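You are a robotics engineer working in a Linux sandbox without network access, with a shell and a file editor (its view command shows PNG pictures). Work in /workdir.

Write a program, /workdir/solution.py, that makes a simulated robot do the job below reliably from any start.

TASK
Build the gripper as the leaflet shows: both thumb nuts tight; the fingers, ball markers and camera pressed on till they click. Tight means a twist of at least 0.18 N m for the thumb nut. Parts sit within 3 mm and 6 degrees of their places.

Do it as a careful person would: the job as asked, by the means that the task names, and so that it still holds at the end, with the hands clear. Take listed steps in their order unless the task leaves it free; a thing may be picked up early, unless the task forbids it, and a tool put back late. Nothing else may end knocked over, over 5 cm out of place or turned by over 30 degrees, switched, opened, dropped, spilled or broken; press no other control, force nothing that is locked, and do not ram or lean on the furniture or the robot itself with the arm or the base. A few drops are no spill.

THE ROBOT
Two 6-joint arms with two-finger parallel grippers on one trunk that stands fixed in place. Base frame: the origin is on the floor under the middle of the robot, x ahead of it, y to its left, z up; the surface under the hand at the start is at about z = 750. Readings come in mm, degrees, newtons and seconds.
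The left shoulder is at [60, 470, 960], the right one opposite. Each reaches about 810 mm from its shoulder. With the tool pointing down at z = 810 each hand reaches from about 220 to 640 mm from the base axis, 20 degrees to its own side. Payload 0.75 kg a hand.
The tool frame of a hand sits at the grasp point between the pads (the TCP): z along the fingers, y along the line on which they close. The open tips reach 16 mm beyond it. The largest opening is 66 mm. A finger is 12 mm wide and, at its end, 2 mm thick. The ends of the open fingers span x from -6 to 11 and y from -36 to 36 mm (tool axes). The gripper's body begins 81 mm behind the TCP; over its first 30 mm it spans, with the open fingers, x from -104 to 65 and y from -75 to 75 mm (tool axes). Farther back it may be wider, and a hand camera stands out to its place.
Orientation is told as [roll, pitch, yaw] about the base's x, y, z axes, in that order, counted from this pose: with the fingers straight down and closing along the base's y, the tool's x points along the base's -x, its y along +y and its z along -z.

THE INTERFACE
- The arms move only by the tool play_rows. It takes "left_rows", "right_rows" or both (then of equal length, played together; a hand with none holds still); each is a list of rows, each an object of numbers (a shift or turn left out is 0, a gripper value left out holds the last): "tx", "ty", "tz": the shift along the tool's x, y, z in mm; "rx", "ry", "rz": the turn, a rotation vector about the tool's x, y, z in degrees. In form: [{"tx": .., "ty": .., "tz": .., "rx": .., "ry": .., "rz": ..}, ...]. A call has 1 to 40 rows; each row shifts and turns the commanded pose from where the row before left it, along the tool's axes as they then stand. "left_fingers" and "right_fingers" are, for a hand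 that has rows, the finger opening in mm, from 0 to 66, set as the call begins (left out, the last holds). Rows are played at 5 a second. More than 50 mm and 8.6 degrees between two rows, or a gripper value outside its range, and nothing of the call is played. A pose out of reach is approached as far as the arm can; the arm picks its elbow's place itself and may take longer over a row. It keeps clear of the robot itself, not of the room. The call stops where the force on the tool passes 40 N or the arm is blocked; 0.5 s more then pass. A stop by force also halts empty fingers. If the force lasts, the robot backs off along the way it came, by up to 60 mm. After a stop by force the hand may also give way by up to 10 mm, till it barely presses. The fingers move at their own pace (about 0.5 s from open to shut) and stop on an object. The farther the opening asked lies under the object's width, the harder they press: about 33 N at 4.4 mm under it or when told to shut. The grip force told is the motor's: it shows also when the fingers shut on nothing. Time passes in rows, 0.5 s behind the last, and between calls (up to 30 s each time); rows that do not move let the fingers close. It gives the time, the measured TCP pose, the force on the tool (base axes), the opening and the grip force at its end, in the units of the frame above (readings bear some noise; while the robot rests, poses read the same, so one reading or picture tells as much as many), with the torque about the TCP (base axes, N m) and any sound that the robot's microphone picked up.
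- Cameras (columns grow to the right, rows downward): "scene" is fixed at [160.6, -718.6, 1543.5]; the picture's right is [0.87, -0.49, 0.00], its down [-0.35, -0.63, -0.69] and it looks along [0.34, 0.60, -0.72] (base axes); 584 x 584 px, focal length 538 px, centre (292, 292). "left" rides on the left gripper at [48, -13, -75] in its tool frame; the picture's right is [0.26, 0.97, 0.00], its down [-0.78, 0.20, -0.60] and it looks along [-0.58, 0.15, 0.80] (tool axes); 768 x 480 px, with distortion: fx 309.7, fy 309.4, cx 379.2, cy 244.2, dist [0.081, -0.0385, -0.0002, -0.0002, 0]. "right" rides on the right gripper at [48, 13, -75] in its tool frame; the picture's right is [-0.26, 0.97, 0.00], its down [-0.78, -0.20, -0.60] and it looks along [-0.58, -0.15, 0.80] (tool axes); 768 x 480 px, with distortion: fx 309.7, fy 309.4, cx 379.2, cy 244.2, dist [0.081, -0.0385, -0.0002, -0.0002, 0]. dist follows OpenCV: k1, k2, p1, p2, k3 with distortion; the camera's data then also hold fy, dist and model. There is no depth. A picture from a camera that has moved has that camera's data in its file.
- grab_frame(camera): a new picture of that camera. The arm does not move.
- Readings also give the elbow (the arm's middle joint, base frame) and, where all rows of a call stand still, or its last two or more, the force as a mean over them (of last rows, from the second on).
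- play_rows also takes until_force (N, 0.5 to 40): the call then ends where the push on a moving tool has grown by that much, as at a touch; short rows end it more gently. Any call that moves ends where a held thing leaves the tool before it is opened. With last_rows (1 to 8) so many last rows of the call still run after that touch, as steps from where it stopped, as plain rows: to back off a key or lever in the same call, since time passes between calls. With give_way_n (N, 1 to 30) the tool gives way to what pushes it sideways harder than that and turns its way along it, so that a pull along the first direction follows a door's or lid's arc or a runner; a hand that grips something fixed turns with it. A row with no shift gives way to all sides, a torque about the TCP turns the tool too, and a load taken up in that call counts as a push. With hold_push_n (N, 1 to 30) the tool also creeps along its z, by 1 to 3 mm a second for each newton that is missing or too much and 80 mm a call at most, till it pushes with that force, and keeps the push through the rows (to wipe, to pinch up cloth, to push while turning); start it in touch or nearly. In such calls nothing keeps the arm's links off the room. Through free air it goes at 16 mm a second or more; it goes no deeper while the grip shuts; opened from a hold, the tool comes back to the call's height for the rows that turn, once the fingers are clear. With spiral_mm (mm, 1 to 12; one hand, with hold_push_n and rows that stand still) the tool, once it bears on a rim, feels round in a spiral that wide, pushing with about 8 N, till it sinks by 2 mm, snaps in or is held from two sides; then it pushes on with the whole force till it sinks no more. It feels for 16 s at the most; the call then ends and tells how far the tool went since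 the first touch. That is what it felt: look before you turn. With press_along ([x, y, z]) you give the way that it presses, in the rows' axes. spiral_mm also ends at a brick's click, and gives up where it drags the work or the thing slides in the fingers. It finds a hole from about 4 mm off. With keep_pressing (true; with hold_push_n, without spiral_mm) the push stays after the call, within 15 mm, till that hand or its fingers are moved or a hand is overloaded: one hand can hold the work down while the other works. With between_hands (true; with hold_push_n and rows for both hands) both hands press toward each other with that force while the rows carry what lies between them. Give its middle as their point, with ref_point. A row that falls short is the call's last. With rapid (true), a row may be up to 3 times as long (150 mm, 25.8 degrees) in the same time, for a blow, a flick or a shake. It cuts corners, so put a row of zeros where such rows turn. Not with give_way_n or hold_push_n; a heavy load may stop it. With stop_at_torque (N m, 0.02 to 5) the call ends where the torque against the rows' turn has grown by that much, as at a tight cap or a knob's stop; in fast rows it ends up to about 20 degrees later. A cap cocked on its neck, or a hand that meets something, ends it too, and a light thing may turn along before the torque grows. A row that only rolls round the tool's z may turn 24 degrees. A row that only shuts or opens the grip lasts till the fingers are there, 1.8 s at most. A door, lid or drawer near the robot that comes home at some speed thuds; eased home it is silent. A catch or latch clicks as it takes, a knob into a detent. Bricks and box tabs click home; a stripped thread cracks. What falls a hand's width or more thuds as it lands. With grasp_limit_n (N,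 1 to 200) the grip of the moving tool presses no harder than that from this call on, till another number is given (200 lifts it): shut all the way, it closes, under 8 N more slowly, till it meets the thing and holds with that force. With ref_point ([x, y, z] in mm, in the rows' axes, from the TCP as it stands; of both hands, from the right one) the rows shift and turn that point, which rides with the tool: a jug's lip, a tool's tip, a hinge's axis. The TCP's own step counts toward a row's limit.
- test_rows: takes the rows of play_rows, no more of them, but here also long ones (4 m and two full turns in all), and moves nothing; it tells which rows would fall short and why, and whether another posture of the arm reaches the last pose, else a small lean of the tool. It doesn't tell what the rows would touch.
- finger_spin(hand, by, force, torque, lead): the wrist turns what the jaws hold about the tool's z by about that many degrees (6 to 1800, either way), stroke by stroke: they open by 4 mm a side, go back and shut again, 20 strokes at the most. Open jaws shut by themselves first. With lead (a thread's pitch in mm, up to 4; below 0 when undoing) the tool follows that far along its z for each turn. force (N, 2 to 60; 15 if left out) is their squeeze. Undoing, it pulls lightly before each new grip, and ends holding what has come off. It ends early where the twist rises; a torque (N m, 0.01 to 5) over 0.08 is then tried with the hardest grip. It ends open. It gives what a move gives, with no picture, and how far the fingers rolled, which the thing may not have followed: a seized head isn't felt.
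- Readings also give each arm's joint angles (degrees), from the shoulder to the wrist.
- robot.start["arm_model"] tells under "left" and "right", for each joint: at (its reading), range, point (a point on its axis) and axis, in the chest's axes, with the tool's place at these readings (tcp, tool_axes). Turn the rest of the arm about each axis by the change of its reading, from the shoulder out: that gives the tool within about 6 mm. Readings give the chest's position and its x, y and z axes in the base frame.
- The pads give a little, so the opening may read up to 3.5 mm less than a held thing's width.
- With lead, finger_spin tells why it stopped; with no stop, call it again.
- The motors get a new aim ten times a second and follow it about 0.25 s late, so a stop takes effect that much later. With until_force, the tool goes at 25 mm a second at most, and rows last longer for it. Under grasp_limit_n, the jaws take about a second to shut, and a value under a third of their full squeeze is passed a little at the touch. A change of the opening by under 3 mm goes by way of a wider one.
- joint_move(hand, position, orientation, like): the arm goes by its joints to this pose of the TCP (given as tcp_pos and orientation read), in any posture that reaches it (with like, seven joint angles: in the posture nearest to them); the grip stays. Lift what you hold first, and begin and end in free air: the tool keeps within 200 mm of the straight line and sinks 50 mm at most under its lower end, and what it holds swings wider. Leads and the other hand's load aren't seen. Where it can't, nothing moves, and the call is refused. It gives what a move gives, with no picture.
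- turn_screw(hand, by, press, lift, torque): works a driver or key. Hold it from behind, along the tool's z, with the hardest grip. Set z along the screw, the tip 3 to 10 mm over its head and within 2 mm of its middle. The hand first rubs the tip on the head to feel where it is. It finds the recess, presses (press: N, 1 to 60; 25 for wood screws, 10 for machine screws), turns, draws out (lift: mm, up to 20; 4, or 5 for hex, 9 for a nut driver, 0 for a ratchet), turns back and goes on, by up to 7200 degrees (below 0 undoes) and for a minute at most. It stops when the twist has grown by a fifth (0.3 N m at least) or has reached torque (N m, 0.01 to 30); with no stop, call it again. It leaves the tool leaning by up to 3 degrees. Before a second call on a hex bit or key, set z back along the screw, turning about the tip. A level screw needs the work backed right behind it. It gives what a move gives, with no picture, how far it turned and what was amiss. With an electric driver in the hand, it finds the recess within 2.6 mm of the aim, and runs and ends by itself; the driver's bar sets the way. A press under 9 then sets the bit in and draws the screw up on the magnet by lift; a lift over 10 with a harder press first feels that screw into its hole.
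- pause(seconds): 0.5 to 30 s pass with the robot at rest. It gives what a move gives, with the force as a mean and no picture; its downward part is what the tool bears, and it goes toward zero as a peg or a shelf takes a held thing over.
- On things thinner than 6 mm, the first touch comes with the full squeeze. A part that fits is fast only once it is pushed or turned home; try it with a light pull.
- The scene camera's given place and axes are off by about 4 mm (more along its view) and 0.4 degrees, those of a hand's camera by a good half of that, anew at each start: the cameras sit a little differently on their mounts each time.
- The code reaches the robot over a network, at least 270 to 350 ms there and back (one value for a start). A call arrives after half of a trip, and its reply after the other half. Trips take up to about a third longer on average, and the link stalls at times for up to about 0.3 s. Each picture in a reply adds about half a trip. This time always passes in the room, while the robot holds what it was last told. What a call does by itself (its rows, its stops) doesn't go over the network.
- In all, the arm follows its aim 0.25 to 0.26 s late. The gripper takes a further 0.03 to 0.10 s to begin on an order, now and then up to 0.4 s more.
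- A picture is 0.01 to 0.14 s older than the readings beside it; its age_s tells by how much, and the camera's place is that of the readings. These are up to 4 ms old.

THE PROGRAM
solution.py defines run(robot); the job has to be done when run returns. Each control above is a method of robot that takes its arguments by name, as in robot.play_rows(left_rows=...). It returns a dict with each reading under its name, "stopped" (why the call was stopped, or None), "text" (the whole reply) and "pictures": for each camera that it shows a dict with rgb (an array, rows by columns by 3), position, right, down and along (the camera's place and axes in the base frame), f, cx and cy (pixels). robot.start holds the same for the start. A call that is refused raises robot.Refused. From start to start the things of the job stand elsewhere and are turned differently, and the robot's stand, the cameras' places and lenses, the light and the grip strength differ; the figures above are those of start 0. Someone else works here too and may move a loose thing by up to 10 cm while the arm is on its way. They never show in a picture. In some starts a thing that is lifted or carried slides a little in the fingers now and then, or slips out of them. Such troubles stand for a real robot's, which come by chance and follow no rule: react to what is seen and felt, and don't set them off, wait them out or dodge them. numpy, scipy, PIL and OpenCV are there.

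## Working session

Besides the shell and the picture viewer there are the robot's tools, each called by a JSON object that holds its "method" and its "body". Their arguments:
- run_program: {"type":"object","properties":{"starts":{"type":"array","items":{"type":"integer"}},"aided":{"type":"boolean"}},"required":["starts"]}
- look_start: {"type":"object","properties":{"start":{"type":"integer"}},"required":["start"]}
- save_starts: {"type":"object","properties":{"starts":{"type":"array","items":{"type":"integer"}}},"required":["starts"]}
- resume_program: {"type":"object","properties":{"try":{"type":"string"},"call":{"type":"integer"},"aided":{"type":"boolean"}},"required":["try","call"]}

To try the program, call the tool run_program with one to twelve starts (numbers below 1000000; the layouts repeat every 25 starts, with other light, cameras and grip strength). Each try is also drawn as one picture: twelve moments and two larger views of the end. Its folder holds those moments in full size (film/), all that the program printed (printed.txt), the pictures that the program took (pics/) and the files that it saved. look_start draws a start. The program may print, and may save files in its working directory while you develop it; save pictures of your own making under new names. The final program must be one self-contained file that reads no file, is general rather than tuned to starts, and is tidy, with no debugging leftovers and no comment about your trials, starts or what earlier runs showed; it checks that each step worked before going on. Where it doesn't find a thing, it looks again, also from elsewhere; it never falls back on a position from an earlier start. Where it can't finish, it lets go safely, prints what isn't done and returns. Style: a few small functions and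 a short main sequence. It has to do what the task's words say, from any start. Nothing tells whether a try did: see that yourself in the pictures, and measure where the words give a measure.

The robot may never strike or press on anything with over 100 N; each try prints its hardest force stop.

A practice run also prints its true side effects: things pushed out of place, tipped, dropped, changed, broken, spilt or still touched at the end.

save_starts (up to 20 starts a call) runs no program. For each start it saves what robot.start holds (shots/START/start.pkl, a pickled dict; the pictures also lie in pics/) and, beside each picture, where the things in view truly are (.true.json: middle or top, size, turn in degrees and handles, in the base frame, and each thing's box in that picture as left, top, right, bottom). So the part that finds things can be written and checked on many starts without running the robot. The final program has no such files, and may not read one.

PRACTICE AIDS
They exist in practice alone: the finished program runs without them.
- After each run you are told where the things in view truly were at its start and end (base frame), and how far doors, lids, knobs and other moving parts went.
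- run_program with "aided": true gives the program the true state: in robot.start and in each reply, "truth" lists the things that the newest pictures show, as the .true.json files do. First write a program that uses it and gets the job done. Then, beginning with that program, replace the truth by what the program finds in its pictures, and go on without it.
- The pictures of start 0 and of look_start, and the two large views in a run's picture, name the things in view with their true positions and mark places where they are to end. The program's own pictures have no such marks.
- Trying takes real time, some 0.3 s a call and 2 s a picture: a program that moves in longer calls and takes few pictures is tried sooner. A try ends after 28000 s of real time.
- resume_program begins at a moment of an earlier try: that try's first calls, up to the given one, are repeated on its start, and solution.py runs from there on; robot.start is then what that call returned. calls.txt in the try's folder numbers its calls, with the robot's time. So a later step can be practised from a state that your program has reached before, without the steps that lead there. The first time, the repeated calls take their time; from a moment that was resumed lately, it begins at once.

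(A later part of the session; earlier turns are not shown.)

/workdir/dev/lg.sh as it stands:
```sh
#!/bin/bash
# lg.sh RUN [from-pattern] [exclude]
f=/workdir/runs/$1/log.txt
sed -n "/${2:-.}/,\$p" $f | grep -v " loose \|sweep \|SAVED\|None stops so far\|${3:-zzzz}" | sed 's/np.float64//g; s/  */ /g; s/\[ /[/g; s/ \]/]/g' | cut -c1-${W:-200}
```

{"method": "run_program", "body": {"starts": [3,4,5,6,8,9,10,13,14,16,18,21], "aided": true}}

```text
start 3: the program ran to its end; ended at 1916 s after 723 calls; force stops 0; side effects: none; picture: runs/024_start3/film.png
truly, at the start (base frame, mm): gripper base middle [518.0, -11.0, 789.0], turned 94.0 degrees; stepper motor middle [541.0, 155.0, 777.0], turned 17.0 degrees; driver board middle [470.0, 375.0, 769.0], turned -124.0 degrees; guide deck middle [647.0, 362.0, 774.0], turned -117.0 degrees; brass pinion middle [656.0, -108.0, 762.0], turned 146.0 degrees; slotted cover middle [553.0, 367.0, 769.0], turned -124.0 degrees; toothed rack middle [471.0, -255.0, 770.0], turned -2.0 degrees; toothed rack middle [628.0, -351.0, 774.0], turned -9.0 degrees; thumb nut middle [609.0, -175.0, 757.0], turned 159.0 degrees; thumb nut middle [689.0, -330.0, 761.0], turned -78.0 degrees; gripper finger middle [532.0, -203.0, 781.0], turned -131.0 degrees; gripper finger middle [604.0, -240.0, 781.0], turned 153.0 degrees; ball marker middle [579.0, -521.0, 775.0], turned 58.0 degrees; ball marker middle [487.0, -359.0, 779.0], turned 136.0 degrees; wrist camera middle [475.0, -164.0, 768.0], turned -81.0 degrees; finger tray middle [585.0, -380.0, 756.0], turned -90.0 degrees
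truly, at the end (base frame, mm): gripper base middle [299.0, -15.0, 789.0], turned 85.0 degrees; stepper motor middle [299.0, -15.0, 789.0], turned 85.0 degrees; guide deck middle [299.0, -15.0, 804.0], turned -95.0 degrees; brass pinion middle [299.0, -15.0, 814.0], turned 36.0 degrees; slotted cover middle [299.0, -14.0, 816.0], turned -94.0 degrees; toothed rack middle [316.0, -10.0, 822.0], turned 86.0 degrees; toothed rack middle [281.0, -21.0, 822.0], turned -94.0 degrees; thumb nut middle [293.0, -89.0, 827.0], turned -39.0 degrees; thumb nut middle [319.0, -246.0, 757.0], turned 140.0 degrees; gripper finger middle [532.0, -203.0, 781.0], turned -131.0 degrees; gripper finger middle [604.0, -240.0, 781.0], turned 153.0 degrees; ball marker middle [579.0, -521.0, 775.0], turned 58.0 degrees; ball marker middle [487.0, -359.0, 779.0], turned 136.0 degrees; wrist camera middle [475.0, -164.0, 768.0], turned -81.0 degrees; table scale tare button middle [494.0, 570.0, 769.0], slid to -0.0 (shut 0.0, open 2.0)
truly, parts that move: table scale tare button slides from 0 (shut) to 2 (open) mm: -0 at the start, -0 to -0 on the way, -0 at the end; test lamp switch turns from -7 (shut) to 7 (open) degrees: 7 at the start, 7 to 7 on the way, 7 at the end
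The thumb nut: it does not get tight.
failed at 8
Not done: thumb nut, finger, finger, ball marker, ball marker, camera.

start 4: the program ran to its end; ended at 1935 s after 771 calls; force stops 0; side effects: none; picture: runs/024_start4/film.png
truly, at the start (base frame, mm): gripper base middle [396.0, 197.0, 789.0], turned 131.0 degrees; stepper motor middle [509.0, 363.0, 777.0], turned -58.0 degrees; guide deck middle [667.0, 530.0, 771.0], turned -2.0 degrees; brass pinion middle [707.0, -184.0, 762.0], turned -27.0 degrees; slotted cover middle [531.0, 491.0, 769.0], turned -102.0 degrees; toothed rack middle [589.0, 52.0, 770.0], turned 64.0 degrees; toothed rack middle [532.0, -55.0, 770.0], turned -21.0 degrees; thumb nut middle [455.0, -20.0, 757.0], turned -51.0 degrees; thumb nut middle [561.0, -403.0, 757.0], turned -22.0 degrees; gripper finger middle [395.0, -84.0, 781.0], turned 170.0 degrees; gripper finger middle [439.0, -315.0, 785.0], turned 77.0 degrees; ball marker middle [393.0, 29.0, 775.0], turned -141.0 degrees; ball marker middle [510.0, -367.0, 775.0], turned -120.0 degrees; wrist camera middle [540.0, -207.0, 772.0], turned 138.0 degrees; motor tray middle [535.0, 490.0, 758.0], turned -102.0 degrees; finger tray middle [535.0, -230.0, 756.0], turned -90.0 degrees
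truly, at the end (base frame, mm): gripper base middle [285.0, -4.0, 789.0], turned 85.0 degrees; stepper motor middle [284.0, -5.0, 789.0], turned 175.0 degrees; guide deck middle [284.0, -5.0, 804.0], turned -95.0 degrees; brass pinion middle [284.0, -5.0, 814.0], turned 161.0 degrees; slotted cover middle [284.0, -5.0, 816.0], turned 85.0 degrees; toothed rack middle [300.0, -1.0, 823.0], turned 85.0 degrees; toothed rack middle [268.0, -13.0, 823.0], turned -94.0 degrees; thumb nut middle [328.0, -207.0, 757.0], turned 60.0 degrees; thumb nut middle [278.0, -79.0, 827.0], turned 50.0 degrees; gripper finger middle [279.0, -33.0, 859.0], turned -94.0 degrees; gripper finger middle [289.0, 20.0, 859.0], turned 86.0 degrees; ball marker middle [392.0, 29.0, 775.0], turned 174.0 degrees; ball marker middle [242.0, 50.0, 792.0], turned -144.0 degrees; wrist camera middle [539.0, -207.0, 772.0], turned 138.0 degrees; motor tray middle [535.0, 491.0, 758.0], turned -102.0 degrees
truly, parts that move: table scale tare button slides from 0 (shut) to 2 (open) mm: -0 at the start, -0 to -0 on the way, -0 at the end; test lamp switch turns from -7 (shut) to 7 (open) degrees: 7 at the start, 7 to 7 on the way, 7 at the end; tracker power switch turns from -7 (shut) to 7 (open) degrees: -7 at the start, -7 to -7 on the way, -7 at the end
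The thumb nut: it does not get tight.
The thumb nut: it does not get tight.
skipped 8
The finger: it does not sit in its place.
failed at 12
Not done: thumb nut, ball marker, camera.

start 5: the program ran to its end; ended at 1911 s after 766 calls; force stops 0; side effects: none; picture: runs/024_start5/film.png
truly, at the start (base frame, mm): gripper base middle [342.0, -31.0, 789.0], turned -76.0 degrees; stepper motor middle [726.0, 363.0, 777.0], turned 17.0 degrees; driver board middle [441.0, 289.0, 769.0], turned -87.0 degrees; guide deck middle [595.0, 336.0, 774.0], turned -87.0 degrees; brass pinion middle [396.0, -325.0, 762.0], turned 137.0 degrees; slotted cover middle [513.0, 333.0, 769.0], turned -87.0 degrees; toothed rack middle [511.0, -456.0, 774.0], turned -15.0 degrees; toothed rack middle [706.0, -405.0, 770.0], turned -164.0 degrees; thumb nut middle [732.0, -475.0, 757.0], turned 96.0 degrees; thumb nut middle [507.0, -208.0, 757.0], turned -56.0 degrees; gripper finger middle [513.0, -261.0, 781.0], turned -161.0 degrees; gripper finger middle [560.0, -607.0, 781.0], turned 176.0 degrees; ball marker middle [509.0, -306.0, 775.0], turned -6.0 degrees; ball marker middle [580.0, -148.0, 775.0], turned 98.0 degrees; wrist camera middle [458.0, -601.0, 768.0], turned -35.0 degrees; finger tray middle [535.0, -430.0, 756.0], turned -90.0 degrees
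truly, at the end (base frame, mm): gripper base middle [308.0, -42.0, 789.0], turned -92.0 degrees; guide deck middle [307.0, -41.0, 804.0], turned -92.0 degrees; brass pinion middle [308.0, -41.0, 814.0], turned -19.0 degrees; slotted cover middle [308.0, -42.0, 816.0], turned -93.0 degrees; toothed rack middle [324.0, -36.0, 822.0], turned 89.0 degrees; toothed rack middle [290.0, -48.0, 822.0], turned -92.0 degrees; thumb nut middle [310.0, 33.0, 827.0], turned 112.0 degrees; thumb nut middle [305.0, -117.0, 827.0], turned -29.0 degrees; gripper finger middle [513.0, -261.0, 781.0], turned -161.0 degrees; gripper finger middle [560.0, -607.0, 781.0], turned 176.0 degrees; ball marker middle [509.0, -306.0, 775.0], turned -6.0 degrees; ball marker middle [580.0, -148.0, 775.0], turned 98.0 degrees; wrist camera middle [458.0, -601.0, 768.0], turned -35.0 degrees; table scale tare button middle [444.0, 520.0, 769.0], slid to -0.0 (shut 0.0, open 2.0); table scale middle [530.0, 575.0, 759.0], turned -90.0 degrees
truly, parts that move: table scale tare button slides from 0 (shut) to 2 (open) mm: -0 at the start, -0 to -0 on the way, -0 at the end; test lamp switch turns from -7 (shut) to 7 (open) degrees: 7 at the start, 7 to 7 on the way, 7 at the end; tracker power switch turns from -7 (shut) to 7 (open) degrees: -7 at the start, -7 to -7 on the way, -7 at the end; mailer box lid turns from 0 (shut) to 125 (open) degrees: -0 at the start, -0 to -0 on the way, -0 at the end
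The rack: it is not where it was.
The rack: there is no way to take it.
The thumb nut: it does not get tight.
The thumb nut: it does not get tight.
The thumb nut: it lies otherwise than it seemed.
The thumb nut: it does not get tight.
The thumb nut: it does not get tight.
failed at 8
Not done: thumb nut, finger, finger, ball marker, ball marker, camera.

start 6: the program ran to its end; ended at 1916 s after 783 calls; force stops 1, the hardest at 44 N; side effects: none; picture: runs/024_start6/film.png
truly, at the start (base frame, mm): gripper base middle [423.0, 75.0, 789.0], turned -97.0 degrees; stepper motor middle [574.0, 127.0, 777.0], turned -177.0 degrees; driver board middle [441.0, 405.0, 769.0], turned -102.0 degrees; guide deck middle [621.0, 451.0, 774.0], turned -87.0 degrees; brass pinion middle [454.0, -402.0, 766.0], turned 27.0 degrees; slotted cover middle [522.0, 428.0, 769.0], turned -102.0 degrees; toothed rack middle [421.0, -85.0, 770.0], turned -122.0 degrees; toothed rack middle [737.0, -218.0, 770.0], turned 40.0 degrees; thumb nut middle [494.0, -109.0, 757.0], turned -173.0 degrees; thumb nut middle [549.0, -531.0, 757.0], turned 17.0 degrees; gripper finger middle [568.0, -136.0, 781.0], turned -71.0 degrees; gripper finger middle [447.0, -478.0, 781.0], turned -52.0 degrees; ball marker middle [563.0, -476.0, 775.0], turned -68.0 degrees; ball marker middle [540.0, -295.0, 779.0], turned -130.0 degrees; wrist camera middle [723.0, -403.0, 768.0], turned 159.0 degrees; finger tray middle [535.0, -330.0, 756.0], turned -90.0 degrees
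truly, at the end (base frame, mm): gripper base middle [300.0, 17.0, 789.0], turned -79.0 degrees; driver board middle [323.0, 21.0, 777.0], turned -79.0 degrees; guide deck middle [299.0, 17.0, 804.0], turned 101.0 degrees; brass pinion middle [299.0, 17.0, 814.0], turned -32.0 degrees; slotted cover middle [300.0, 17.0, 816.0], turned -79.0 degrees; toothed rack middle [284.0, 5.0, 822.0], turned -79.0 degrees; toothed rack middle [313.0, 30.0, 822.0], turned 101.0 degrees; thumb nut middle [313.0, -57.0, 827.0], turned 60.0 degrees; thumb nut middle [336.0, -158.0, 757.0], turned -82.0 degrees; gripper finger middle [568.0, -136.0, 781.0], turned -71.0 degrees; gripper finger middle [439.0, -471.0, 781.0], turned -99.0 degrees; ball marker middle [563.0, -476.0, 775.0], turned -68.0 degrees; ball marker middle [540.0, -295.0, 779.0], turned -130.0 degrees; wrist camera middle [723.0, -403.0, 768.0], turned 159.0 degrees; table scale tare button middle [444.0, 620.0, 769.0], slid to -0.0 (shut 0.0, open 2.0); table scale middle [530.0, 675.0, 759.0], turned -90.0 degrees
truly, parts that move: table scale tare button slides from 0 (shut) to 2 (open) mm: -0 at the start, -0 to -0 on the way, -0 at the end; test lamp switch turns from -7 (shut) to 7 (open) degrees: 7 at the start, 7 to 7 on the way, 7 at the end
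The motor: it slipped out of the jaws.
The motor: it does not sit in its place.
The thumb nut: it slipped out of the jaws.
The thumb nut: it does not get tight.
The thumb nut: it does not go in.
The thumb nut: it does not get tight.
The thumb nut: it does not get tight.
The thumb nut: it does not get tight.
The thumb nut: it does not get tight.
skipped 7
The thumb nut: it does not get tight.
failed at 8
Not done: thumb nut, thumb nut, finger, finger, ball marker, ball marker, camera.

start 8: the program ran to its end; ended at 1911 s after 716 calls; force stops 0; side effects: none; picture: runs/024_start8/film.png
truly, at the start (base frame, mm): gripper base middle [418.0, -120.0, 789.0], turned -72.0 degrees; stepper motor middle [490.0, 148.0, 777.0], turned -135.0 degrees; driver board middle [470.0, 273.0, 769.0], turned -76.0 degrees; guide deck middle [612.0, 350.0, 774.0], turned -76.0 degrees; brass pinion middle [445.0, -613.0, 762.0], turned -104.0 degrees; slotted cover middle [532.0, 330.0, 769.0], turned -76.0 degrees; toothed rack middle [521.0, -274.0, 770.0], turned -23.0 degrees; toothed rack middle [505.0, -467.0, 774.0], turned 141.0 degrees; thumb nut middle [596.0, -158.0, 757.0], turned 159.0 degrees; thumb nut middle [405.0, -306.0, 757.0], turned -14.0 degrees; gripper finger middle [563.0, -572.0, 781.0], turned -107.0 degrees; gripper finger middle [594.0, -301.0, 781.0], turned 77.0 degrees; ball marker middle [761.0, -408.0, 775.0], turned 150.0 degrees; ball marker middle [723.0, -468.0, 775.0], turned 92.0 degrees; wrist camera middle [678.0, -327.0, 768.0], turned -150.0 degrees; finger tray middle [535.0, -430.0, 756.0], turned -90.0 degrees
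truly, at the end (base frame, mm): gripper base middle [317.0, -15.0, 789.0], turned -83.0 degrees; driver board middle [341.0, -12.0, 777.0], turned 97.0 degrees; guide deck middle [318.0, -16.0, 804.0], turned 97.0 degrees; slotted cover middle [318.0, -16.0, 816.0], turned -83.0 degrees; toothed rack middle [521.0, -274.0, 770.0], turned -23.0 degrees; toothed rack middle [333.0, -9.0, 822.0], turned 98.0 degrees; thumb nut middle [596.0, -158.0, 757.0], turned 159.0 degrees; thumb nut middle [326.0, -89.0, 827.0], turned 75.0 degrees; gripper finger middle [563.0, -572.0, 781.0], turned -107.0 degrees; gripper finger middle [594.0, -301.0, 781.0], turned 77.0 degrees; ball marker middle [761.0, -408.0, 775.0], turned 150.0 degrees; ball marker middle [723.0, -468.0, 775.0], turned 92.0 degrees; wrist camera middle [678.0, -327.0, 768.0], turned -150.0 degrees; table scale tare button middle [444.0, 520.0, 769.0], slid to -0.0 (shut 0.0, open 2.0); table scale middle [530.0, 575.0, 759.0], turned -90.0 degrees
truly, parts that move: table scale tare button slides from 0 (shut) to 2 (open) mm: -0 at the start, -0 to -0 on the way, -0 at the end; test lamp switch turns from -7 (shut) to 7 (open) degrees: 7 at the start, 7 to 7 on the way, 7 at the end
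The motor: it is not where it was.
The rack: it is not where it was.
The rack: it is not where it was.
The rack: it is not where it was.
The rack: it is not where it was.
The rack: it is not where it was.
The rack: it is not where it was.
The rack: it is not where it was.
skipped 5
The thumb nut: it does not get tight.
The thumb nut: it does not get tight.
failed at 7
Not done: rack, thumb nut, thumb nut, finger, finger, ball marker, ball marker, camera.

start 9: the program ran to its end; ended at 1911 s after 692 calls; force stops 0; side effects: none; picture: runs/024_start9/film.png
truly, at the start (base frame, mm): gripper base middle [461.0, -59.0, 789.0], turned -176.0 degrees; stepper motor middle [481.0, 142.0, 777.0], turned -72.0 degrees; driver board middle [435.0, 299.0, 769.0], turned -92.0 degrees; guide deck middle [592.0, 334.0, 774.0], turned -92.0 degrees; slotted cover middle [510.0, 337.0, 769.0], turned -92.0 degrees; toothed rack middle [601.0, -161.0, 770.0], turned 175.0 degrees; toothed rack middle [572.0, -281.0, 770.0], turned 3.0 degrees; thumb nut middle [730.0, -398.0, 757.0], turned 164.0 degrees; thumb nut middle [626.0, -364.0, 761.0], turned 96.0 degrees; gripper finger middle [659.0, -560.0, 781.0], turned -23.0 degrees; gripper finger middle [392.0, -451.0, 781.0], turned 164.0 degrees; ball marker middle [391.0, -371.0, 775.0], turned 6.0 degrees; ball marker middle [476.0, -493.0, 779.0], turned -59.0 degrees; wrist camera middle [541.0, -630.0, 768.0], turned -35.0 degrees; finger tray middle [535.0, -430.0, 756.0], turned -90.0 degrees
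truly, at the end (base frame, mm): gripper base middle [284.0, -46.0, 789.0], turned -91.0 degrees; guide deck middle [283.0, -46.0, 804.0], turned -91.0 degrees; slotted cover middle [283.0, -46.0, 816.0], turned 89.0 degrees; toothed rack middle [268.0, -52.0, 823.0], turned -91.0 degrees; toothed rack middle [299.0, -37.0, 823.0], turned 90.0 degrees; thumb nut middle [286.0, 29.0, 827.0], turned 33.0 degrees; thumb nut middle [282.0, -121.0, 827.0], turned 157.0 degrees; gripper finger middle [280.0, -72.0, 859.0], turned -91.0 degrees; gripper finger middle [287.0, -17.0, 859.0], turned 91.0 degrees; ball marker middle [391.0, -371.0, 775.0], turned 6.0 degrees; ball marker middle [476.0, -493.0, 779.0], turned -59.0 degrees; wrist camera middle [541.0, -630.0, 768.0], turned -35.0 degrees; table scale tare button middle [444.0, 520.0, 769.0], slid to -0.0 (shut 0.0, open 2.0); table scale middle [530.0, 575.0, 759.0], turned -90.0 degrees
truly, parts that move: table scale tare button slides from 0 (shut) to 2 (open) mm: -0 at the start, -0 to -0 on the way, -0 at the end; test lamp switch turns from -7 (shut) to 7 (open) degrees: 7 at the start, 7 to 7 on the way, 7 at the end
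The thumb nut: it does not get tight.
The thumb nut: it does not get tight.
The finger: it does not sit in its place.
The finger: the base was not found.
The finger: the base was not found.
failed at 10
Not done: finger, ball marker, ball marker, camera.

start 10: the program ran to its end; ended at 1913 s after 763 calls; force stops 21, the hardest at 53 N; side effects: none; picture: runs/024_start10/film.png
truly, at the start (base frame, mm): gripper base middle [435.0, 51.0, 789.0], turned 161.0 degrees; stepper motor middle [595.0, 137.0, 777.0], turned -161.0 degrees; driver board middle [445.0, 259.0, 769.0], turned -75.0 degrees; guide deck middle [585.0, 338.0, 774.0], turned -75.0 degrees; brass pinion middle [480.0, -182.0, 762.0], turned 173.0 degrees; slotted cover middle [506.0, 317.0, 769.0], turned -75.0 degrees; toothed rack middle [751.0, -351.0, 770.0], turned -99.0 degrees; toothed rack middle [442.0, -570.0, 770.0], turned -25.0 degrees; thumb nut middle [497.0, -249.0, 757.0], turned 65.0 degrees; thumb nut middle [447.0, -381.0, 761.0], turned 1.0 degrees; gripper finger middle [554.0, -191.0, 781.0], turned 147.0 degrees; gripper finger middle [482.0, -495.0, 785.0], turned 75.0 degrees; ball marker middle [610.0, -508.0, 779.0], turned -98.0 degrees; ball marker middle [462.0, -431.0, 779.0], turned -16.0 degrees; wrist camera middle [479.0, -627.0, 768.0], turned -29.0 degrees; motor tray middle [510.0, 318.0, 758.0], turned -75.0 degrees
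truly, at the end (base frame, mm): gripper base middle [272.0, -21.0, 789.0], turned -102.0 degrees; guide deck middle [272.0, -21.0, 804.0], turned -102.0 degrees; brass pinion middle [272.0, -22.0, 814.0], turned -124.0 degrees; slotted cover middle [272.0, -21.0, 816.0], turned -102.0 degrees; toothed rack middle [254.0, -24.0, 822.0], turned -101.0 degrees; toothed rack middle [291.0, -17.0, 822.0], turned 78.0 degrees; thumb nut middle [494.0, -241.0, 757.0], turned 15.0 degrees; thumb nut middle [256.0, -95.0, 827.0], turned 135.0 degrees; gripper finger middle [554.0, -191.0, 781.0], turned 147.0 degrees; gripper finger middle [484.0, -496.0, 785.0], turned 75.0 degrees; ball marker middle [613.0, -510.0, 779.0], turned -98.0 degrees; ball marker middle [464.0, -432.0, 779.0], turned -15.0 degrees; wrist camera middle [479.0, -627.0, 768.0], turned -29.0 degrees; table scale middle [530.0, 575.0, 759.0], turned -90.0 degrees; finger tray middle [524.0, -423.0, 756.0], turned -90.0 degrees
truly, parts that move: table scale tare button slides from 0 (shut) to 2 (open) mm: -0 at the start, -0 to -0 on the way, -0 at the end; mailer box lid turns from 0 (shut) to 125 (open) degrees: -0 at the start, -0 to -0 on the way, -0 at the end; test lamp switch turns from -7 (shut) to 7 (open) degrees: 7 at the start, 7 to 7 on the way, 7 at the end
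The thumb nut: it does not get tight.
The thumb nut: it lies otherwise than it seemed.
The thumb nut: it does not go in.
The thumb nut: it does not go in.
The thumb nut: the base is not where it was.
The thumb nut: the base was not found.
failed at 7
Not done: thumb nut, thumb nut, finger, finger, ball marker, ball marker, camera.

start 13: the program ran to its end; ended at 1911 s after 703 calls; force stops 0; side effects: none; picture: runs/024_start13/film.png
truly, at the start (base frame, mm): gripper base middle [457.0, 39.0, 789.0], turned 66.0 degrees; stepper motor middle [396.0, 368.0, 777.0], turned 107.0 degrees; driver board middle [457.0, 350.0, 769.0], turned -90.0 degrees; guide deck middle [613.0, 390.0, 774.0], turned -90.0 degrees; brass pinion middle [600.0, -131.0, 762.0], turned -180.0 degrees; slotted cover middle [531.0, 390.0, 769.0], turned -90.0 degrees; toothed rack middle [612.0, -469.0, 770.0], turned -76.0 degrees; toothed rack middle [744.0, -367.0, 770.0], turned -50.0 degrees; thumb nut middle [707.0, -289.0, 757.0], turned 92.0 degrees; thumb nut middle [475.0, -165.0, 757.0], turned 155.0 degrees; gripper finger middle [393.0, -180.0, 781.0], turned -90.0 degrees; gripper finger middle [482.0, -411.0, 785.0], turned -22.0 degrees; ball marker middle [716.0, -235.0, 775.0], turned 91.0 degrees; ball marker middle [589.0, -525.0, 775.0], turned 168.0 degrees; wrist camera middle [466.0, -493.0, 768.0], turned 105.0 degrees; finger tray middle [523.0, -332.0, 756.0], turned -89.0 degrees
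truly, at the end (base frame, mm): gripper base middle [320.0, -120.0, 789.0], turned -93.0 degrees; guide deck middle [320.0, -119.0, 804.0], turned -93.0 degrees; brass pinion middle [320.0, -120.0, 814.0], turned 35.0 degrees; slotted cover middle [320.0, -119.0, 816.0], turned 87.0 degrees; toothed rack middle [338.0, -100.0, 822.0], turned 89.0 degrees; toothed rack middle [744.0, -367.0, 770.0], turned -50.0 degrees; thumb nut middle [707.0, -289.0, 757.0], turned 92.0 degrees; thumb nut middle [324.0, -45.0, 827.0], turned 33.0 degrees; gripper finger middle [402.0, -180.0, 781.0], turned -101.0 degrees; gripper finger middle [482.0, -411.0, 785.0], turned -22.0 degrees; ball marker middle [716.0, -235.0, 775.0], turned 91.0 degrees; ball marker middle [589.0, -525.0, 775.0], turned 168.0 degrees; wrist camera middle [466.0, -493.0, 768.0], turned 105.0 degrees; table scale middle [530.0, 675.0, 759.0], turned -90.0 degrees
truly, parts that move: table scale tare button slides from 0 (shut) to 2 (open) mm: -0 at the start, -0 to -0 on the way, -0 at the end; test lamp switch turns from -7 (shut) to 7 (open) degrees: 7 at the start, 7 to 7 on the way, 7 at the end; tracker power switch turns from -7 (shut) to 7 (open) degrees: -7 at the start, -7 to -7 on the way, -7 at the end; mailer box lid turns from 0 (shut) to 125 (open) degrees: -0 at the start, -0 to -0 on the way, -0 at the end; log key slides from 0 (shut) to 5 (open) mm: -0 at the start, -0 to -0 on the way, -0 at the end; calibration key slides from 0 (shut) to 5 (open) mm: -0 at the start, -0 to -0 on the way, -0 at the end; record key slides from 0 (shut) to 5 (open) mm: -0 at the start, -0 to -0 on the way, -0 at the end
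The motor: the grasp missed.
The deck: it lies otherwise than it seemed.
The rack: it is not where it was.
The rack: it is not where it was.
The rack: it is not where it was.
The rack: it is not where it was.
The rack: it is not where it was.
The rack: it is not where it was.
The rack: it is not where it was.
skipped 4
The rack: it is not where it was.
The rack: it is not where it was.
The cover: it is not where it was.
The thumb nut: it does not get tight.
The thumb nut: it does not get tight.
failed at 7
Not done: rack, thumb nut, thumb nut, finger, finger, ball marker, ball marker, camera.

start 14: the program ran to its end; ended at 1933 s after 784 calls; force stops 0; side effects: none; picture: runs/024_start14/film.png
truly, at the start (base frame, mm): gripper base middle [432.0, -43.0, 789.0], turned 125.0 degrees; stepper motor middle [421.0, 132.0, 777.0], turned -43.0 degrees; driver board middle [458.0, 239.0, 769.0], turned -89.0 degrees; guide deck middle [427.0, 407.0, 774.0], turned 87.0 degrees; brass pinion middle [490.0, -590.0, 762.0], turned 112.0 degrees; slotted cover middle [531.0, 279.0, 769.0], turned -89.0 degrees; toothed rack middle [504.0, -454.0, 774.0], turned 20.0 degrees; toothed rack middle [681.0, -385.0, 770.0], turned 72.0 degrees; thumb nut middle [598.0, -203.0, 757.0], turned 13.0 degrees; thumb nut middle [406.0, -207.0, 757.0], turned 122.0 degrees; gripper finger middle [564.0, -412.0, 785.0], turned 23.0 degrees; gripper finger middle [738.0, -518.0, 781.0], turned 33.0 degrees; ball marker middle [770.0, -439.0, 775.0], turned -133.0 degrees; ball marker middle [462.0, -543.0, 775.0], turned 71.0 degrees; wrist camera middle [522.0, -261.0, 768.0], turned -65.0 degrees; finger tray middle [522.0, -416.0, 756.0], turned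 -91.0 degrees
truly, at the end (base frame, mm): gripper base middle [280.0, -42.0, 789.0], turned 92.0 degrees; guide deck middle [280.0, -42.0, 804.0], turned -88.0 degrees; brass pinion middle [280.0, -41.0, 814.0], turned -43.0 degrees; slotted cover middle [280.0, -42.0, 816.0], turned -88.0 degrees; toothed rack middle [296.0, -33.0, 823.0], turned 92.0 degrees; toothed rack middle [265.0, -48.0, 823.0], turned -88.0 degrees; thumb nut middle [277.0, 33.0, 827.0], turned -162.0 degrees; thumb nut middle [283.0, -117.0, 827.0], turned 5.0 degrees; gripper finger middle [282.0, -13.0, 859.0], turned 92.0 degrees; gripper finger middle [278.0, -67.0, 859.0], turned -87.0 degrees; ball marker middle [770.0, -439.0, 775.0], turned -133.0 degrees; ball marker middle [461.0, -545.0, 775.0], turned -4.0 degrees; wrist camera middle [522.0, -261.0, 768.0], turned -65.0 degrees; table scale tare button middle [442.0, 509.0, 769.0], slid to -0.0 (shut 0.0, open 2.0); table scale middle [528.0, 564.0, 759.0], turned -89.0 degrees
truly, parts that move: table scale tare button slides from 0 (shut) to 2 (open) mm: -0 at the start, -0 to -0 on the way, -0 at the end; test lamp switch turns from -7 (shut) to 7 (open) degrees: 7 at the start, 7 to 7 on the way, 7 at the end
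The deck: it does not go in.
The thumb nut: it is not where it was.
The thumb nut: it does not get tight.
The finger: it does not sit in its place.
failed at 11
Not done: ball marker, ball marker, camera.

start 16: the program ran to its end; ended at 1922 s after 802 calls; force stops 0; side effects: none; picture: runs/024_start16/film.png
truly, at the start (base frame, mm): gripper base middle [504.0, -26.0, 789.0], turned 88.0 degrees; stepper motor middle [455.0, 127.0, 777.0], turned 23.0 degrees; driver board middle [421.0, 312.0, 769.0], turned -106.0 degrees; guide deck middle [623.0, 371.0, 773.0], turned 69.0 degrees; brass pinion middle [727.0, -490.0, 762.0], turned 168.0 degrees; slotted cover middle [504.0, 329.0, 769.0], turned -106.0 degrees; toothed rack middle [587.0, -209.0, 770.0], turned -109.0 degrees; toothed rack middle [543.0, -270.0, 770.0], turned 5.0 degrees; thumb nut middle [767.0, -311.0, 757.0], turned 123.0 degrees; thumb nut middle [604.0, -456.0, 761.0], turned 10.0 degrees; gripper finger middle [719.0, -332.0, 781.0], turned 18.0 degrees; gripper finger middle [432.0, -200.0, 781.0], turned 164.0 degrees; ball marker middle [469.0, -420.0, 779.0], turned 103.0 degrees; ball marker middle [742.0, -436.0, 775.0], turned -177.0 degrees; wrist camera middle [559.0, -381.0, 772.0], turned -139.0 degrees; motor tray middle [508.0, 328.0, 758.0], turned -106.0 degrees
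truly, at the end (base frame, mm): gripper base middle [290.0, -40.0, 789.0], turned 83.0 degrees; driver board middle [267.0, -37.0, 777.0], turned 83.0 degrees; guide deck middle [289.0, -40.0, 804.0], turned 83.0 degrees; brass pinion middle [289.0, -40.0, 814.0], turned -143.0 degrees; slotted cover middle [290.0, -40.0, 816.0], turned -97.0 degrees; toothed rack middle [306.0, -33.0, 823.0], turned 83.0 degrees; toothed rack middle [272.0, -46.0, 822.0], turned -96.0 degrees; thumb nut middle [749.0, -384.0, 757.0], turned 120.0 degrees; thumb nut middle [280.0, -114.0, 827.0], turned -17.0 degrees; gripper finger middle [319.0, -254.0, 781.0], turned 152.0 degrees; gripper finger middle [296.0, -12.0, 859.0], turned 83.0 degrees; ball marker middle [742.0, -436.0, 775.0], turned -177.0 degrees; table scale middle [530.0, 575.0, 759.0], turned -90.0 degrees
truly, parts that move: table scale tare button slides from 0 (shut) to 2 (open) mm: -0 at the start, -0 to -0 on the way, -0 at the end; test lamp switch turns from -7 (shut) to 7 (open) degrees: 7 at the start, 7 to 7 on the way, 7 at the end; mailer box lid turns from 0 (shut) to 125 (open) degrees: -0 at the start, -0 to -0 on the way, -0 at the end
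The rack: it does not go in.
The rack: the base is not where it was.
The cover: it does not go in.
The thumb nut: it does not get tight.
The thumb nut: it lies otherwise than it seemed.
The thumb nut: it lies otherwise than it seemed.
The thumb nut: there is no way to take it.
The thumb nut: there is no way to take it.
The thumb nut: there is no way to take it.
The thumb nut: there is no way to take it.
The thumb nut: there is no way to take it.
The thumb nut: there is no way to take it.
The thumb nut: there is no way to take it.
skipped 8
The finger: the base is not where it was.
failed at 10
Not done: thumb nut, finger, ball marker, ball marker, camera.

start 18: the program ran to its end; ended at 1913 s after 706 calls; force stops 0; side effects: none; picture: runs/024_start18/film.png
truly, at the start (base frame, mm): gripper base middle [405.0, -59.0, 789.0], turned -103.0 degrees; stepper motor middle [397.0, 111.0, 777.0], turned -17.0 degrees; driver board middle [461.0, 248.0, 769.0], turned -76.0 degrees; guide deck middle [630.0, 306.0, 774.0], turned -77.0 degrees; brass pinion middle [588.0, -614.0, 762.0], turned 35.0 degrees; slotted cover middle [524.0, 304.0, 769.0], turned -76.0 degrees; toothed rack middle [586.0, -189.0, 770.0], turned -103.0 degrees; toothed rack middle [705.0, -357.0, 770.0], turned 21.0 degrees; thumb nut middle [543.0, -211.0, 757.0], turned -5.0 degrees; thumb nut middle [762.0, -430.0, 757.0], turned 125.0 degrees; gripper finger middle [513.0, -381.0, 785.0], turned -87.0 degrees; gripper finger middle [427.0, -574.0, 781.0], turned -64.0 degrees; ball marker middle [495.0, -213.0, 775.0], turned -143.0 degrees; ball marker middle [394.0, -448.0, 775.0], turned 160.0 degrees; wrist camera middle [508.0, -484.0, 772.0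], turned 58.0 degrees; motor tray middle [528.0, 305.0, 758.0], turned -76.0 degrees
truly, at the end (base frame, mm): gripper base middle [247.0, -39.0, 789.0], turned -55.0 degrees; stepper motor middle [246.0, -39.0, 789.0], turned -145.0 degrees; guide deck middle [246.0, -40.0, 804.0], turned -55.0 degrees; brass pinion middle [246.0, -39.0, 814.0], turned 27.0 degrees; slotted cover middle [246.0, -40.0, 816.0], turned -55.0 degrees; toothed rack middle [234.0, -52.0, 822.0], turned -54.0 degrees; toothed rack middle [255.0, -22.0, 822.0], turned 125.0 degrees; thumb nut middle [289.0, -101.0, 827.0], turned -120.0 degrees; thumb nut middle [762.0, -430.0, 757.0], turned 125.0 degrees; gripper finger middle [427.0, -574.0, 781.0], turned -64.0 degrees; ball marker middle [495.0, -213.0, 775.0], turned -143.0 degrees; ball marker middle [394.0, -448.0, 775.0], turned 160.0 degrees; wrist camera middle [508.0, -484.0, 772.0], turned 58.0 degrees; table scale middle [530.0, 575.0, 759.0], turned -90.0 degrees
truly, parts that move: table scale tare button slides from 0 (shut) to 2 (open) mm: -0 at the start, -0 to -0 on the way, -0 at the end; test lamp switch turns from -7 (shut) to 7 (open) degrees: 7 at the start, 7 to 7 on the way, 7 at the end; mailer box lid turns from 0 (shut) to 125 (open) degrees: -0 at the start, -0 to -0 on the way, -0 at the end
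The thumb nut: it does not get tight.
The thumb nut: it does not get tight.
The thumb nut: it lies otherwise than it seemed.
failed at 7
Not done: thumb nut, thumb nut, finger, finger, ball marker, ball marker, camera.

start 21: the program ran to its end; ended at 1923 s after 794 calls; force stops 0; side effects: none; picture: runs/024_start21/film.png
truly, at the start (base frame, mm): gripper base middle [531.0, -122.0, 789.0], turned 90.0 degrees; stepper motor middle [571.0, 62.0, 777.0], turned 144.0 degrees; driver board middle [433.0, 306.0, 769.0], turned -88.0 degrees; guide deck middle [646.0, 312.0, 767.0], turned -88.0 degrees; brass pinion middle [435.0, -255.0, 762.0], turned -163.0 degrees; slotted cover middle [506.0, 349.0, 769.0], turned -88.0 degrees; toothed rack middle [602.0, -408.0, 774.0], turned 174.0 degrees; toothed rack middle [686.0, -413.0, 770.0], turned 4.0 degrees; thumb nut middle [731.0, -255.0, 757.0], turned 20.0 degrees; thumb nut middle [693.0, -312.0, 757.0], turned -27.0 degrees; gripper finger middle [562.0, -303.0, 785.0], turned -170.0 degrees; gripper finger middle [791.0, -392.0, 781.0], turned 37.0 degrees; ball marker middle [374.0, -295.0, 775.0], turned 55.0 degrees; ball marker middle [477.0, -305.0, 779.0], turned 170.0 degrees; wrist camera middle [520.0, -575.0, 768.0], turned -171.0 degrees; finger tray middle [535.0, -380.0, 756.0], turned -90.0 degrees
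truly, at the end (base frame, mm): gripper base middle [284.0, -41.0, 789.0], turned 90.0 degrees; guide deck middle [283.0, -42.0, 804.0], turned 90.0 degrees; brass pinion middle [284.0, -41.0, 814.0], turned -105.0 degrees; slotted cover middle [284.0, -41.0, 816.0], turned -90.0 degrees; toothed rack middle [266.0, -50.0, 822.0], turned -90.0 degrees; toothed rack middle [299.0, -35.0, 823.0], turned 90.0 degrees; thumb nut middle [283.0, 34.0, 827.0], turned -124.0 degrees; thumb nut middle [284.0, -116.0, 827.0], turned -20.0 degrees; gripper finger middle [287.0, -16.0, 859.0], turned 91.0 degrees; gripper finger middle [398.0, -66.0, 763.0], turned -109.0 degrees; ball marker middle [374.0, -295.0, 775.0], turned 55.0 degrees; ball marker middle [476.0, -305.0, 779.0], turned 169.0 degrees; wrist camera middle [520.0, -575.0, 768.0], turned -171.0 degrees; table scale tare button middle [444.0, 570.0, 769.0], slid to -0.0 (shut 0.0, open 2.0); table scale middle [530.0, 625.0, 759.0], turned -90.0 degrees
truly, parts that move: table scale tare button slides from 0 (shut) to 2 (open) mm: -0 at the start, -0 to -0 on the way, -0 at the end; test lamp switch turns from -7 (shut) to 7 (open) degrees: 7 at the start, 7 to 7 on the way, 7 at the end
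The deck: it does not lie in the jaws as it should.
The deck: it lies otherwise than it seemed.
The thumb nut: it lies otherwise than it seemed.
The thumb nut: it does not get tight.
The thumb nut: it does not get tight.
The finger: it does not sit in its place.
The finger: it does not sit in its place.
The finger: it does not sit in its place.
failed at 10
Not done: finger, ball marker, ball marker, camera.
```

```bash
cd /workdir; for s in 3 4 5 6 8 9 10 13 14 16 18 21; do echo -n "$s: "; grep -a "=====\|END\|SAVED survey" runs/024_start$s/log.txt | awk '{split($1,a,"|"); if($2=="=====") printf "%s:%s ", $3, a[2]; else if ($2=="END") print "END",a[2],$0; else printf "sv %s(cpu %s) ", a[2], $5}'; done; grep -a -c Traceback runs/024_*/log.txt; grep -a "=====" runs/024_start14/log.txt
```

```text
3: sv 243(cpu 45) 0:286 1:359 2:503 3:613 4:710 5:1319 6:1390 7:1488 8:1794 END 1916 723|1916 END rss 291 cpu 149 wall 2354
4: sv 352(cpu 64) 0:388 1:436 2:498 3:572 4:681 5:772 6:828 7:886 8:1182 9:1454 10:1521 11:1706 12:1843 END 1935 771|1935 END rss 248 cpu 144 wall 2451
5: sv 259(cpu 47) 0:296 1:397 2:460 3:521 4:588 5:653 6:1168 7:1280 8:1514 END 1911 766|1911 END rss 317 cpu 162 wall 2539
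6: sv 253(cpu 46) 0:289 1:451 2:514 3:578 4:640 5:728 6:843 7:924 8:1694 END 1915 783|1915 END rss 295 cpu 120 wall 2616
8: sv 330(cpu 54) 0:399 1:472 2:573 3:643 4:705 5:766 6:987 7:1150 END 1910 715|1910 END rss 302 cpu 144 wall 2390
9: sv 257(cpu 52) 0:296 1:355 2:442 3:494 4:560 5:615 6:678 7:771 8:982 9:1248 10:1321 END 1911 692|1911 END rss 265 cpu 167 wall 2400
10: sv 284(cpu 55) 0:320 1:379 2:445 3:508 4:562 5:624 6:724 7:790 END 1913 763|1913 END rss 259 cpu 153 wall 3007
13: sv 301(cpu 53) 0:338 1:436 2:495 3:577 4:629 5:798 6:919 7:1020 END 1910 703|1910 END rss 294 cpu 170 wall 2278
14: sv 299(cpu 53) 0:341 1:429 2:495 3:750 4:814 5:874 6:939 7:1008 8:1203 9:1463 10:1553 11:1790 END 1932 784|1932 END rss 310 cpu 122 wall 2722
16: sv 294(cpu 56) 0:335 1:396 2:467 3:537 4:585 5:828 6:1009 7:1309 8:1568 9:1594 10:1706 END 1921 802|1921 END rss 305 cpu 152 wall 2612
18: sv 301(cpu 51) 0:345 1:408 2:469 3:533 4:592 5:641 6:731 7:797 END 1913 706|1913 END rss 244 cpu 126 wall 2310
21: sv 281(cpu 53) 0:323 1:384 2:446 3:612 4:668 5:738 6:784 7:884 8:1152 9:1427 10:1512 END 1923 794|1923 END rss 250 cpu 123 wall 2584
runs/024_start10/log.txt:1
runs/024_start13/log.txt:1
runs/024_start14/log.txt:1
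runs/024_start16/log.txt:1
runs/024_start18/log.txt:1
runs/024_start21/log.txt:1
runs/024_start3/log.txt:1
runs/024_start4/log.txt:1
runs/024_start5/log.txt:1
runs/024_start6/log.txt:1
runs/024_start8/log.txt:1
runs/024_start9/log.txt:1
118|341 ===== 0 motor wall 456
152|429 ===== 1 driver board wall 565
183|495 ===== 2 deck wall 650
302|750 ===== 3 pinion wall 979
330|814 ===== 4 rack wall 1059
358|874 ===== 5 rack wall 1140
388|939 ===== 6 cover wall 1233
419|1008 ===== 7 thumb nut wall 1320
491|1203 ===== 8 thumb nut wall 1693
595|1463 ===== 9 finger wall 2123
631|1553 ===== 10 finger wall 2246
725|1790 ===== 11 ball marker wall 2554
```

```bash
cd /workdir; W=170 dev/lg.sh 024_start9 "===== 7" "creep\| base \| load " | sed '/===== 9/q'
```

```text
319|771 ===== 7 thumb nut wall 972
319|771 plans [((10.1), None, 'right', -30, 25, 45, [729.0, -399.0, 759.0], np.True_), ((2.7), 7, 'right', 0, 25, 45, [628.0, -363.0, 761.0], np.True_)]
322|785 refit thumb nut [(0.78)] [-1.06 0.16 2.05 0.1 -0.08 0.2] True off 2
326|792 refit thumb nut [(0.65), (0.64)] [-0.45 -0.47 -0.52 0.05 -0. 0.53] True off 2
328|796 at grasp [-0.77 2. -0.09 -0.27 -0.03 -0.22] gap 23.7 25
332|806 line 3.28 [-0.51 -3.21 -18.87 -0.1 -0.01 -0.76]
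335|811 line 0.71 [0.38 -0.25 -1.27 0.36 0.67 0.02]
337|814 at [0.53 0.31 5.64 0.14 0.59 0.24]
338|818 stroke True 233 [1.14 0.76 24.52] 23.9 [-0.01, -0.12, 0.2]
342|828 stroke True 517 [3.78 -0.06 24.41] 24.4 [-0.14, 0.18, 0.15]
346|839 stroke True 800 [3.3 -0.25 23.71] 23.9 [0.09, 0.08, 0.15]
350|851 stroke True 1084 [2.21 -1.76 22.9] 24.4 [-0.09, 0.35, 0.07]
354|862 stroke True 1368 [2.56 -1.19 22.11] 23.9 [0.01, 0.12, 0.15]
359|874 stroke True 1652 [1.79 -1.68 21.4] 23.7 [-0.02, 0.32, 0.09]
363|890 stroke True 1936 [1.87 -1.99 20.79] 24.4 [-0.15, 0.13, 0.19]
367|904 stroke True 2219 [-0.87 -4.65 19.88] 23.3 [-0.09, 0.06, 0.43]
371|914 > play_rows stopped in row 7 (right hand): the torque grew by the amount asked; the commanded pose is now the measured one stopped in row 7 (right hand): the torq
371|914 stroke False 2249 [0.22 0.85 19.51] 22.9 [-0.38, 0.13, -0.5]
379|923 tighten [0. 0.29 0.18 0.12 0.07 0.15 0.15 0.08 0.16] 0.25
384|932 TROUBLE thumb nut it does not get tight
388|949 plans [((10.1), None, 'right', -30, 25, 45, [729.0, -399.0, 759.0], np.True_), ((2.1), 7, 'right', 0, 25, 45, [282.0, -116.0, 827.0], np.True_)]
391|964 refit thumb nut [(0.89)] [1.03 -0.68 -1.03 -4.53 -0.06 0.04] True off 2
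394|968 refit thumb nut [(0.75)] [-0.17 1.06 2.3 4.19 -0.72 0.46] True off 2
396|972 at grasp [-0.46 -0.55 0.92 -0.1 -0.06 -0.17] gap 24.1 25
397|974 > play_rows stopped in row 6 (right hand): the torque grew by the amount asked; the commanded pose is now the measured one stopped in row 6 (right hand): the torq
397|974 stroke False 26 [-0.26 2.33 23.88] 23.7 [0.02, 0.05, -0.33]
399|977 tighten [0. 0.31 0.36] 0.15
403|982 seat thumb nut 0.85 [0.32 1.04 0.63 -0.02 0.06 0.02] TRUE [-0.2 -0.2 0.5] yaw 0 tilt 0
403|982 ===== 8 thumb nut wall 1295
403|982 plans [((10.1), None, 'right', -30, 25, 45, [729.0, -399.0, 759.0], np.True_)]
406|990 refit thumb nut [(0.86)] [0.49 1.32 -1.61 0.11 0.15 0.74] True off 1
410|998 refit thumb nut [(0.84)] [-0.64 0.21 -0.08 0.12 0.17 -0.05] True off 1
412|1002 at grasp [0.35 -0.95 -0.37 0.16 -0.13 0.05] gap 23.7 25
419|1021 put [-3.15 0.38 0.46 0.12 0.54 -0.1]
421|1025 plans [((2.0), 8, 'right', 0, 25, 45, [322.0, -242.0, 757.0], np.True_)]
423|1032 refit thumb nut [(0.75)] [-0.24 -1.41 0.95 -0.04 0.03 0.02] True off 1
427|1039 refit thumb nut [(0.73)] [0.54 0.55 0.08 0.02 -0.01 -0.06] True off 1
429|1043 at grasp [0.87 0.95 0.65 0.05 0.13 -0.29] gap 24.4 25
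433|1053 line 0.78 [-0.59 0.27 -10.17 -0.2 -0.26 0.06]
436|1058 line 1.23 [1.54 0.37 3.39 -0.24 -1.32 0.28]
439|1064 line 1.33 [-0.52 -0.79 -3.27 0.6 -0.56 0.01]
442|1069 line 1.21 [0.34 1.19 1.22 0.08 -0.3 -0.05]
444|1071 at [0.18 1.19 6.84 -0.13 -0.23 -0.52]
445|1075 stroke True 236 [-1.39 -0.54 26.84] 23.7 [-0.17, 0.37, 0.12]
449|1086 stroke True 519 [-0.28 -0.04 28.54] 23.7 [-0.18, 0.1, 0.11]
453|1097 stroke True 803 [2.68 -5.03 25.84] 24.4 [-0.13, 0.17, 0.16]
457|1108 stroke True 1087 [2.72 -6.07 25.65] 23.9 [-0.17, 0.28, 0.14]
461|1119 stroke True 1371 [3.1 -6.57 24.84] 24.4 [0.02, 0.06, 0.16]
465|1130 stroke True 1655 [3.56 -9.78 23.55] 23.7 [-0.05, 0.12, 0.1]
470|1146 stroke True 1939 [3.3 -9.98 23.06] 24.4 [-0.14, 0.17, 0.13]
474|1155 > play_rows stopped in row 5 (right hand): the torque grew by the amount asked; the commanded pose is now the measured one stopped in row 5 (right hand): the tor
474|1155 stroke False 1951 [3.49 -10.22 23.37] 24.1 [0.15, 0.05, -0.12]
482|1164 tighten [0. -0.03 -0.01 0.01 0. 0.02 0.06 0.08 0.03] 0.13
486|1178 > play_rows stopped in row 36 (right hand): the held thing left the tool; the commanded pose is now the measured one stopped in row 36 (right hand): the held thi
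486|1178 stroke False 2211 [-0.69 -20.31 26.06] 0.0 [0.02, 0.07, -0.17]
494|1188 tighten [0. -0.02 0. 0. 0.06 0.06 0.02 0. 0.03] 0.13
499|1198 TROUBLE thumb nut it does not get tight
503|1215 plans [((2.1), 8, 'left', 0, 25, 45, [285.0, 29.0, 827.0], np.True_)]
505|1223 refit thumb nut [(0.85)] [0.63 -0.22 1.12 -0.58 -0.83 0.08] True off 1
510|1233 refit thumb nut [(0.82)] [-0.13 -0.1 -0.3 -0.43 0.11 0.8] True off 1
512|1237 at grasp [1.06 -0.29 1.5 -0.32 0.18 0.41] gap 24.1 25
513|1238 > play_rows stopped in row 4 (left hand): the torque grew by the amount asked; the commanded pose is now the measured one stopped in row 4 (left hand): the torqu
513|1238 stroke False 13 [-2.09 1.84 22.45] 23.7 [-0.07, 0.18, -0.3]
516|1242 tighten [0. 0.23 0.31 0.32] 0.15
520|1248 seat thumb nut 0.77 [0.08 0.16 0.35 -0.17 0.41 0.02] TRUE [0.4 -0.6 0.5] yaw 0 tilt 0
520|1248 ===== 9 finger wall 1693
```

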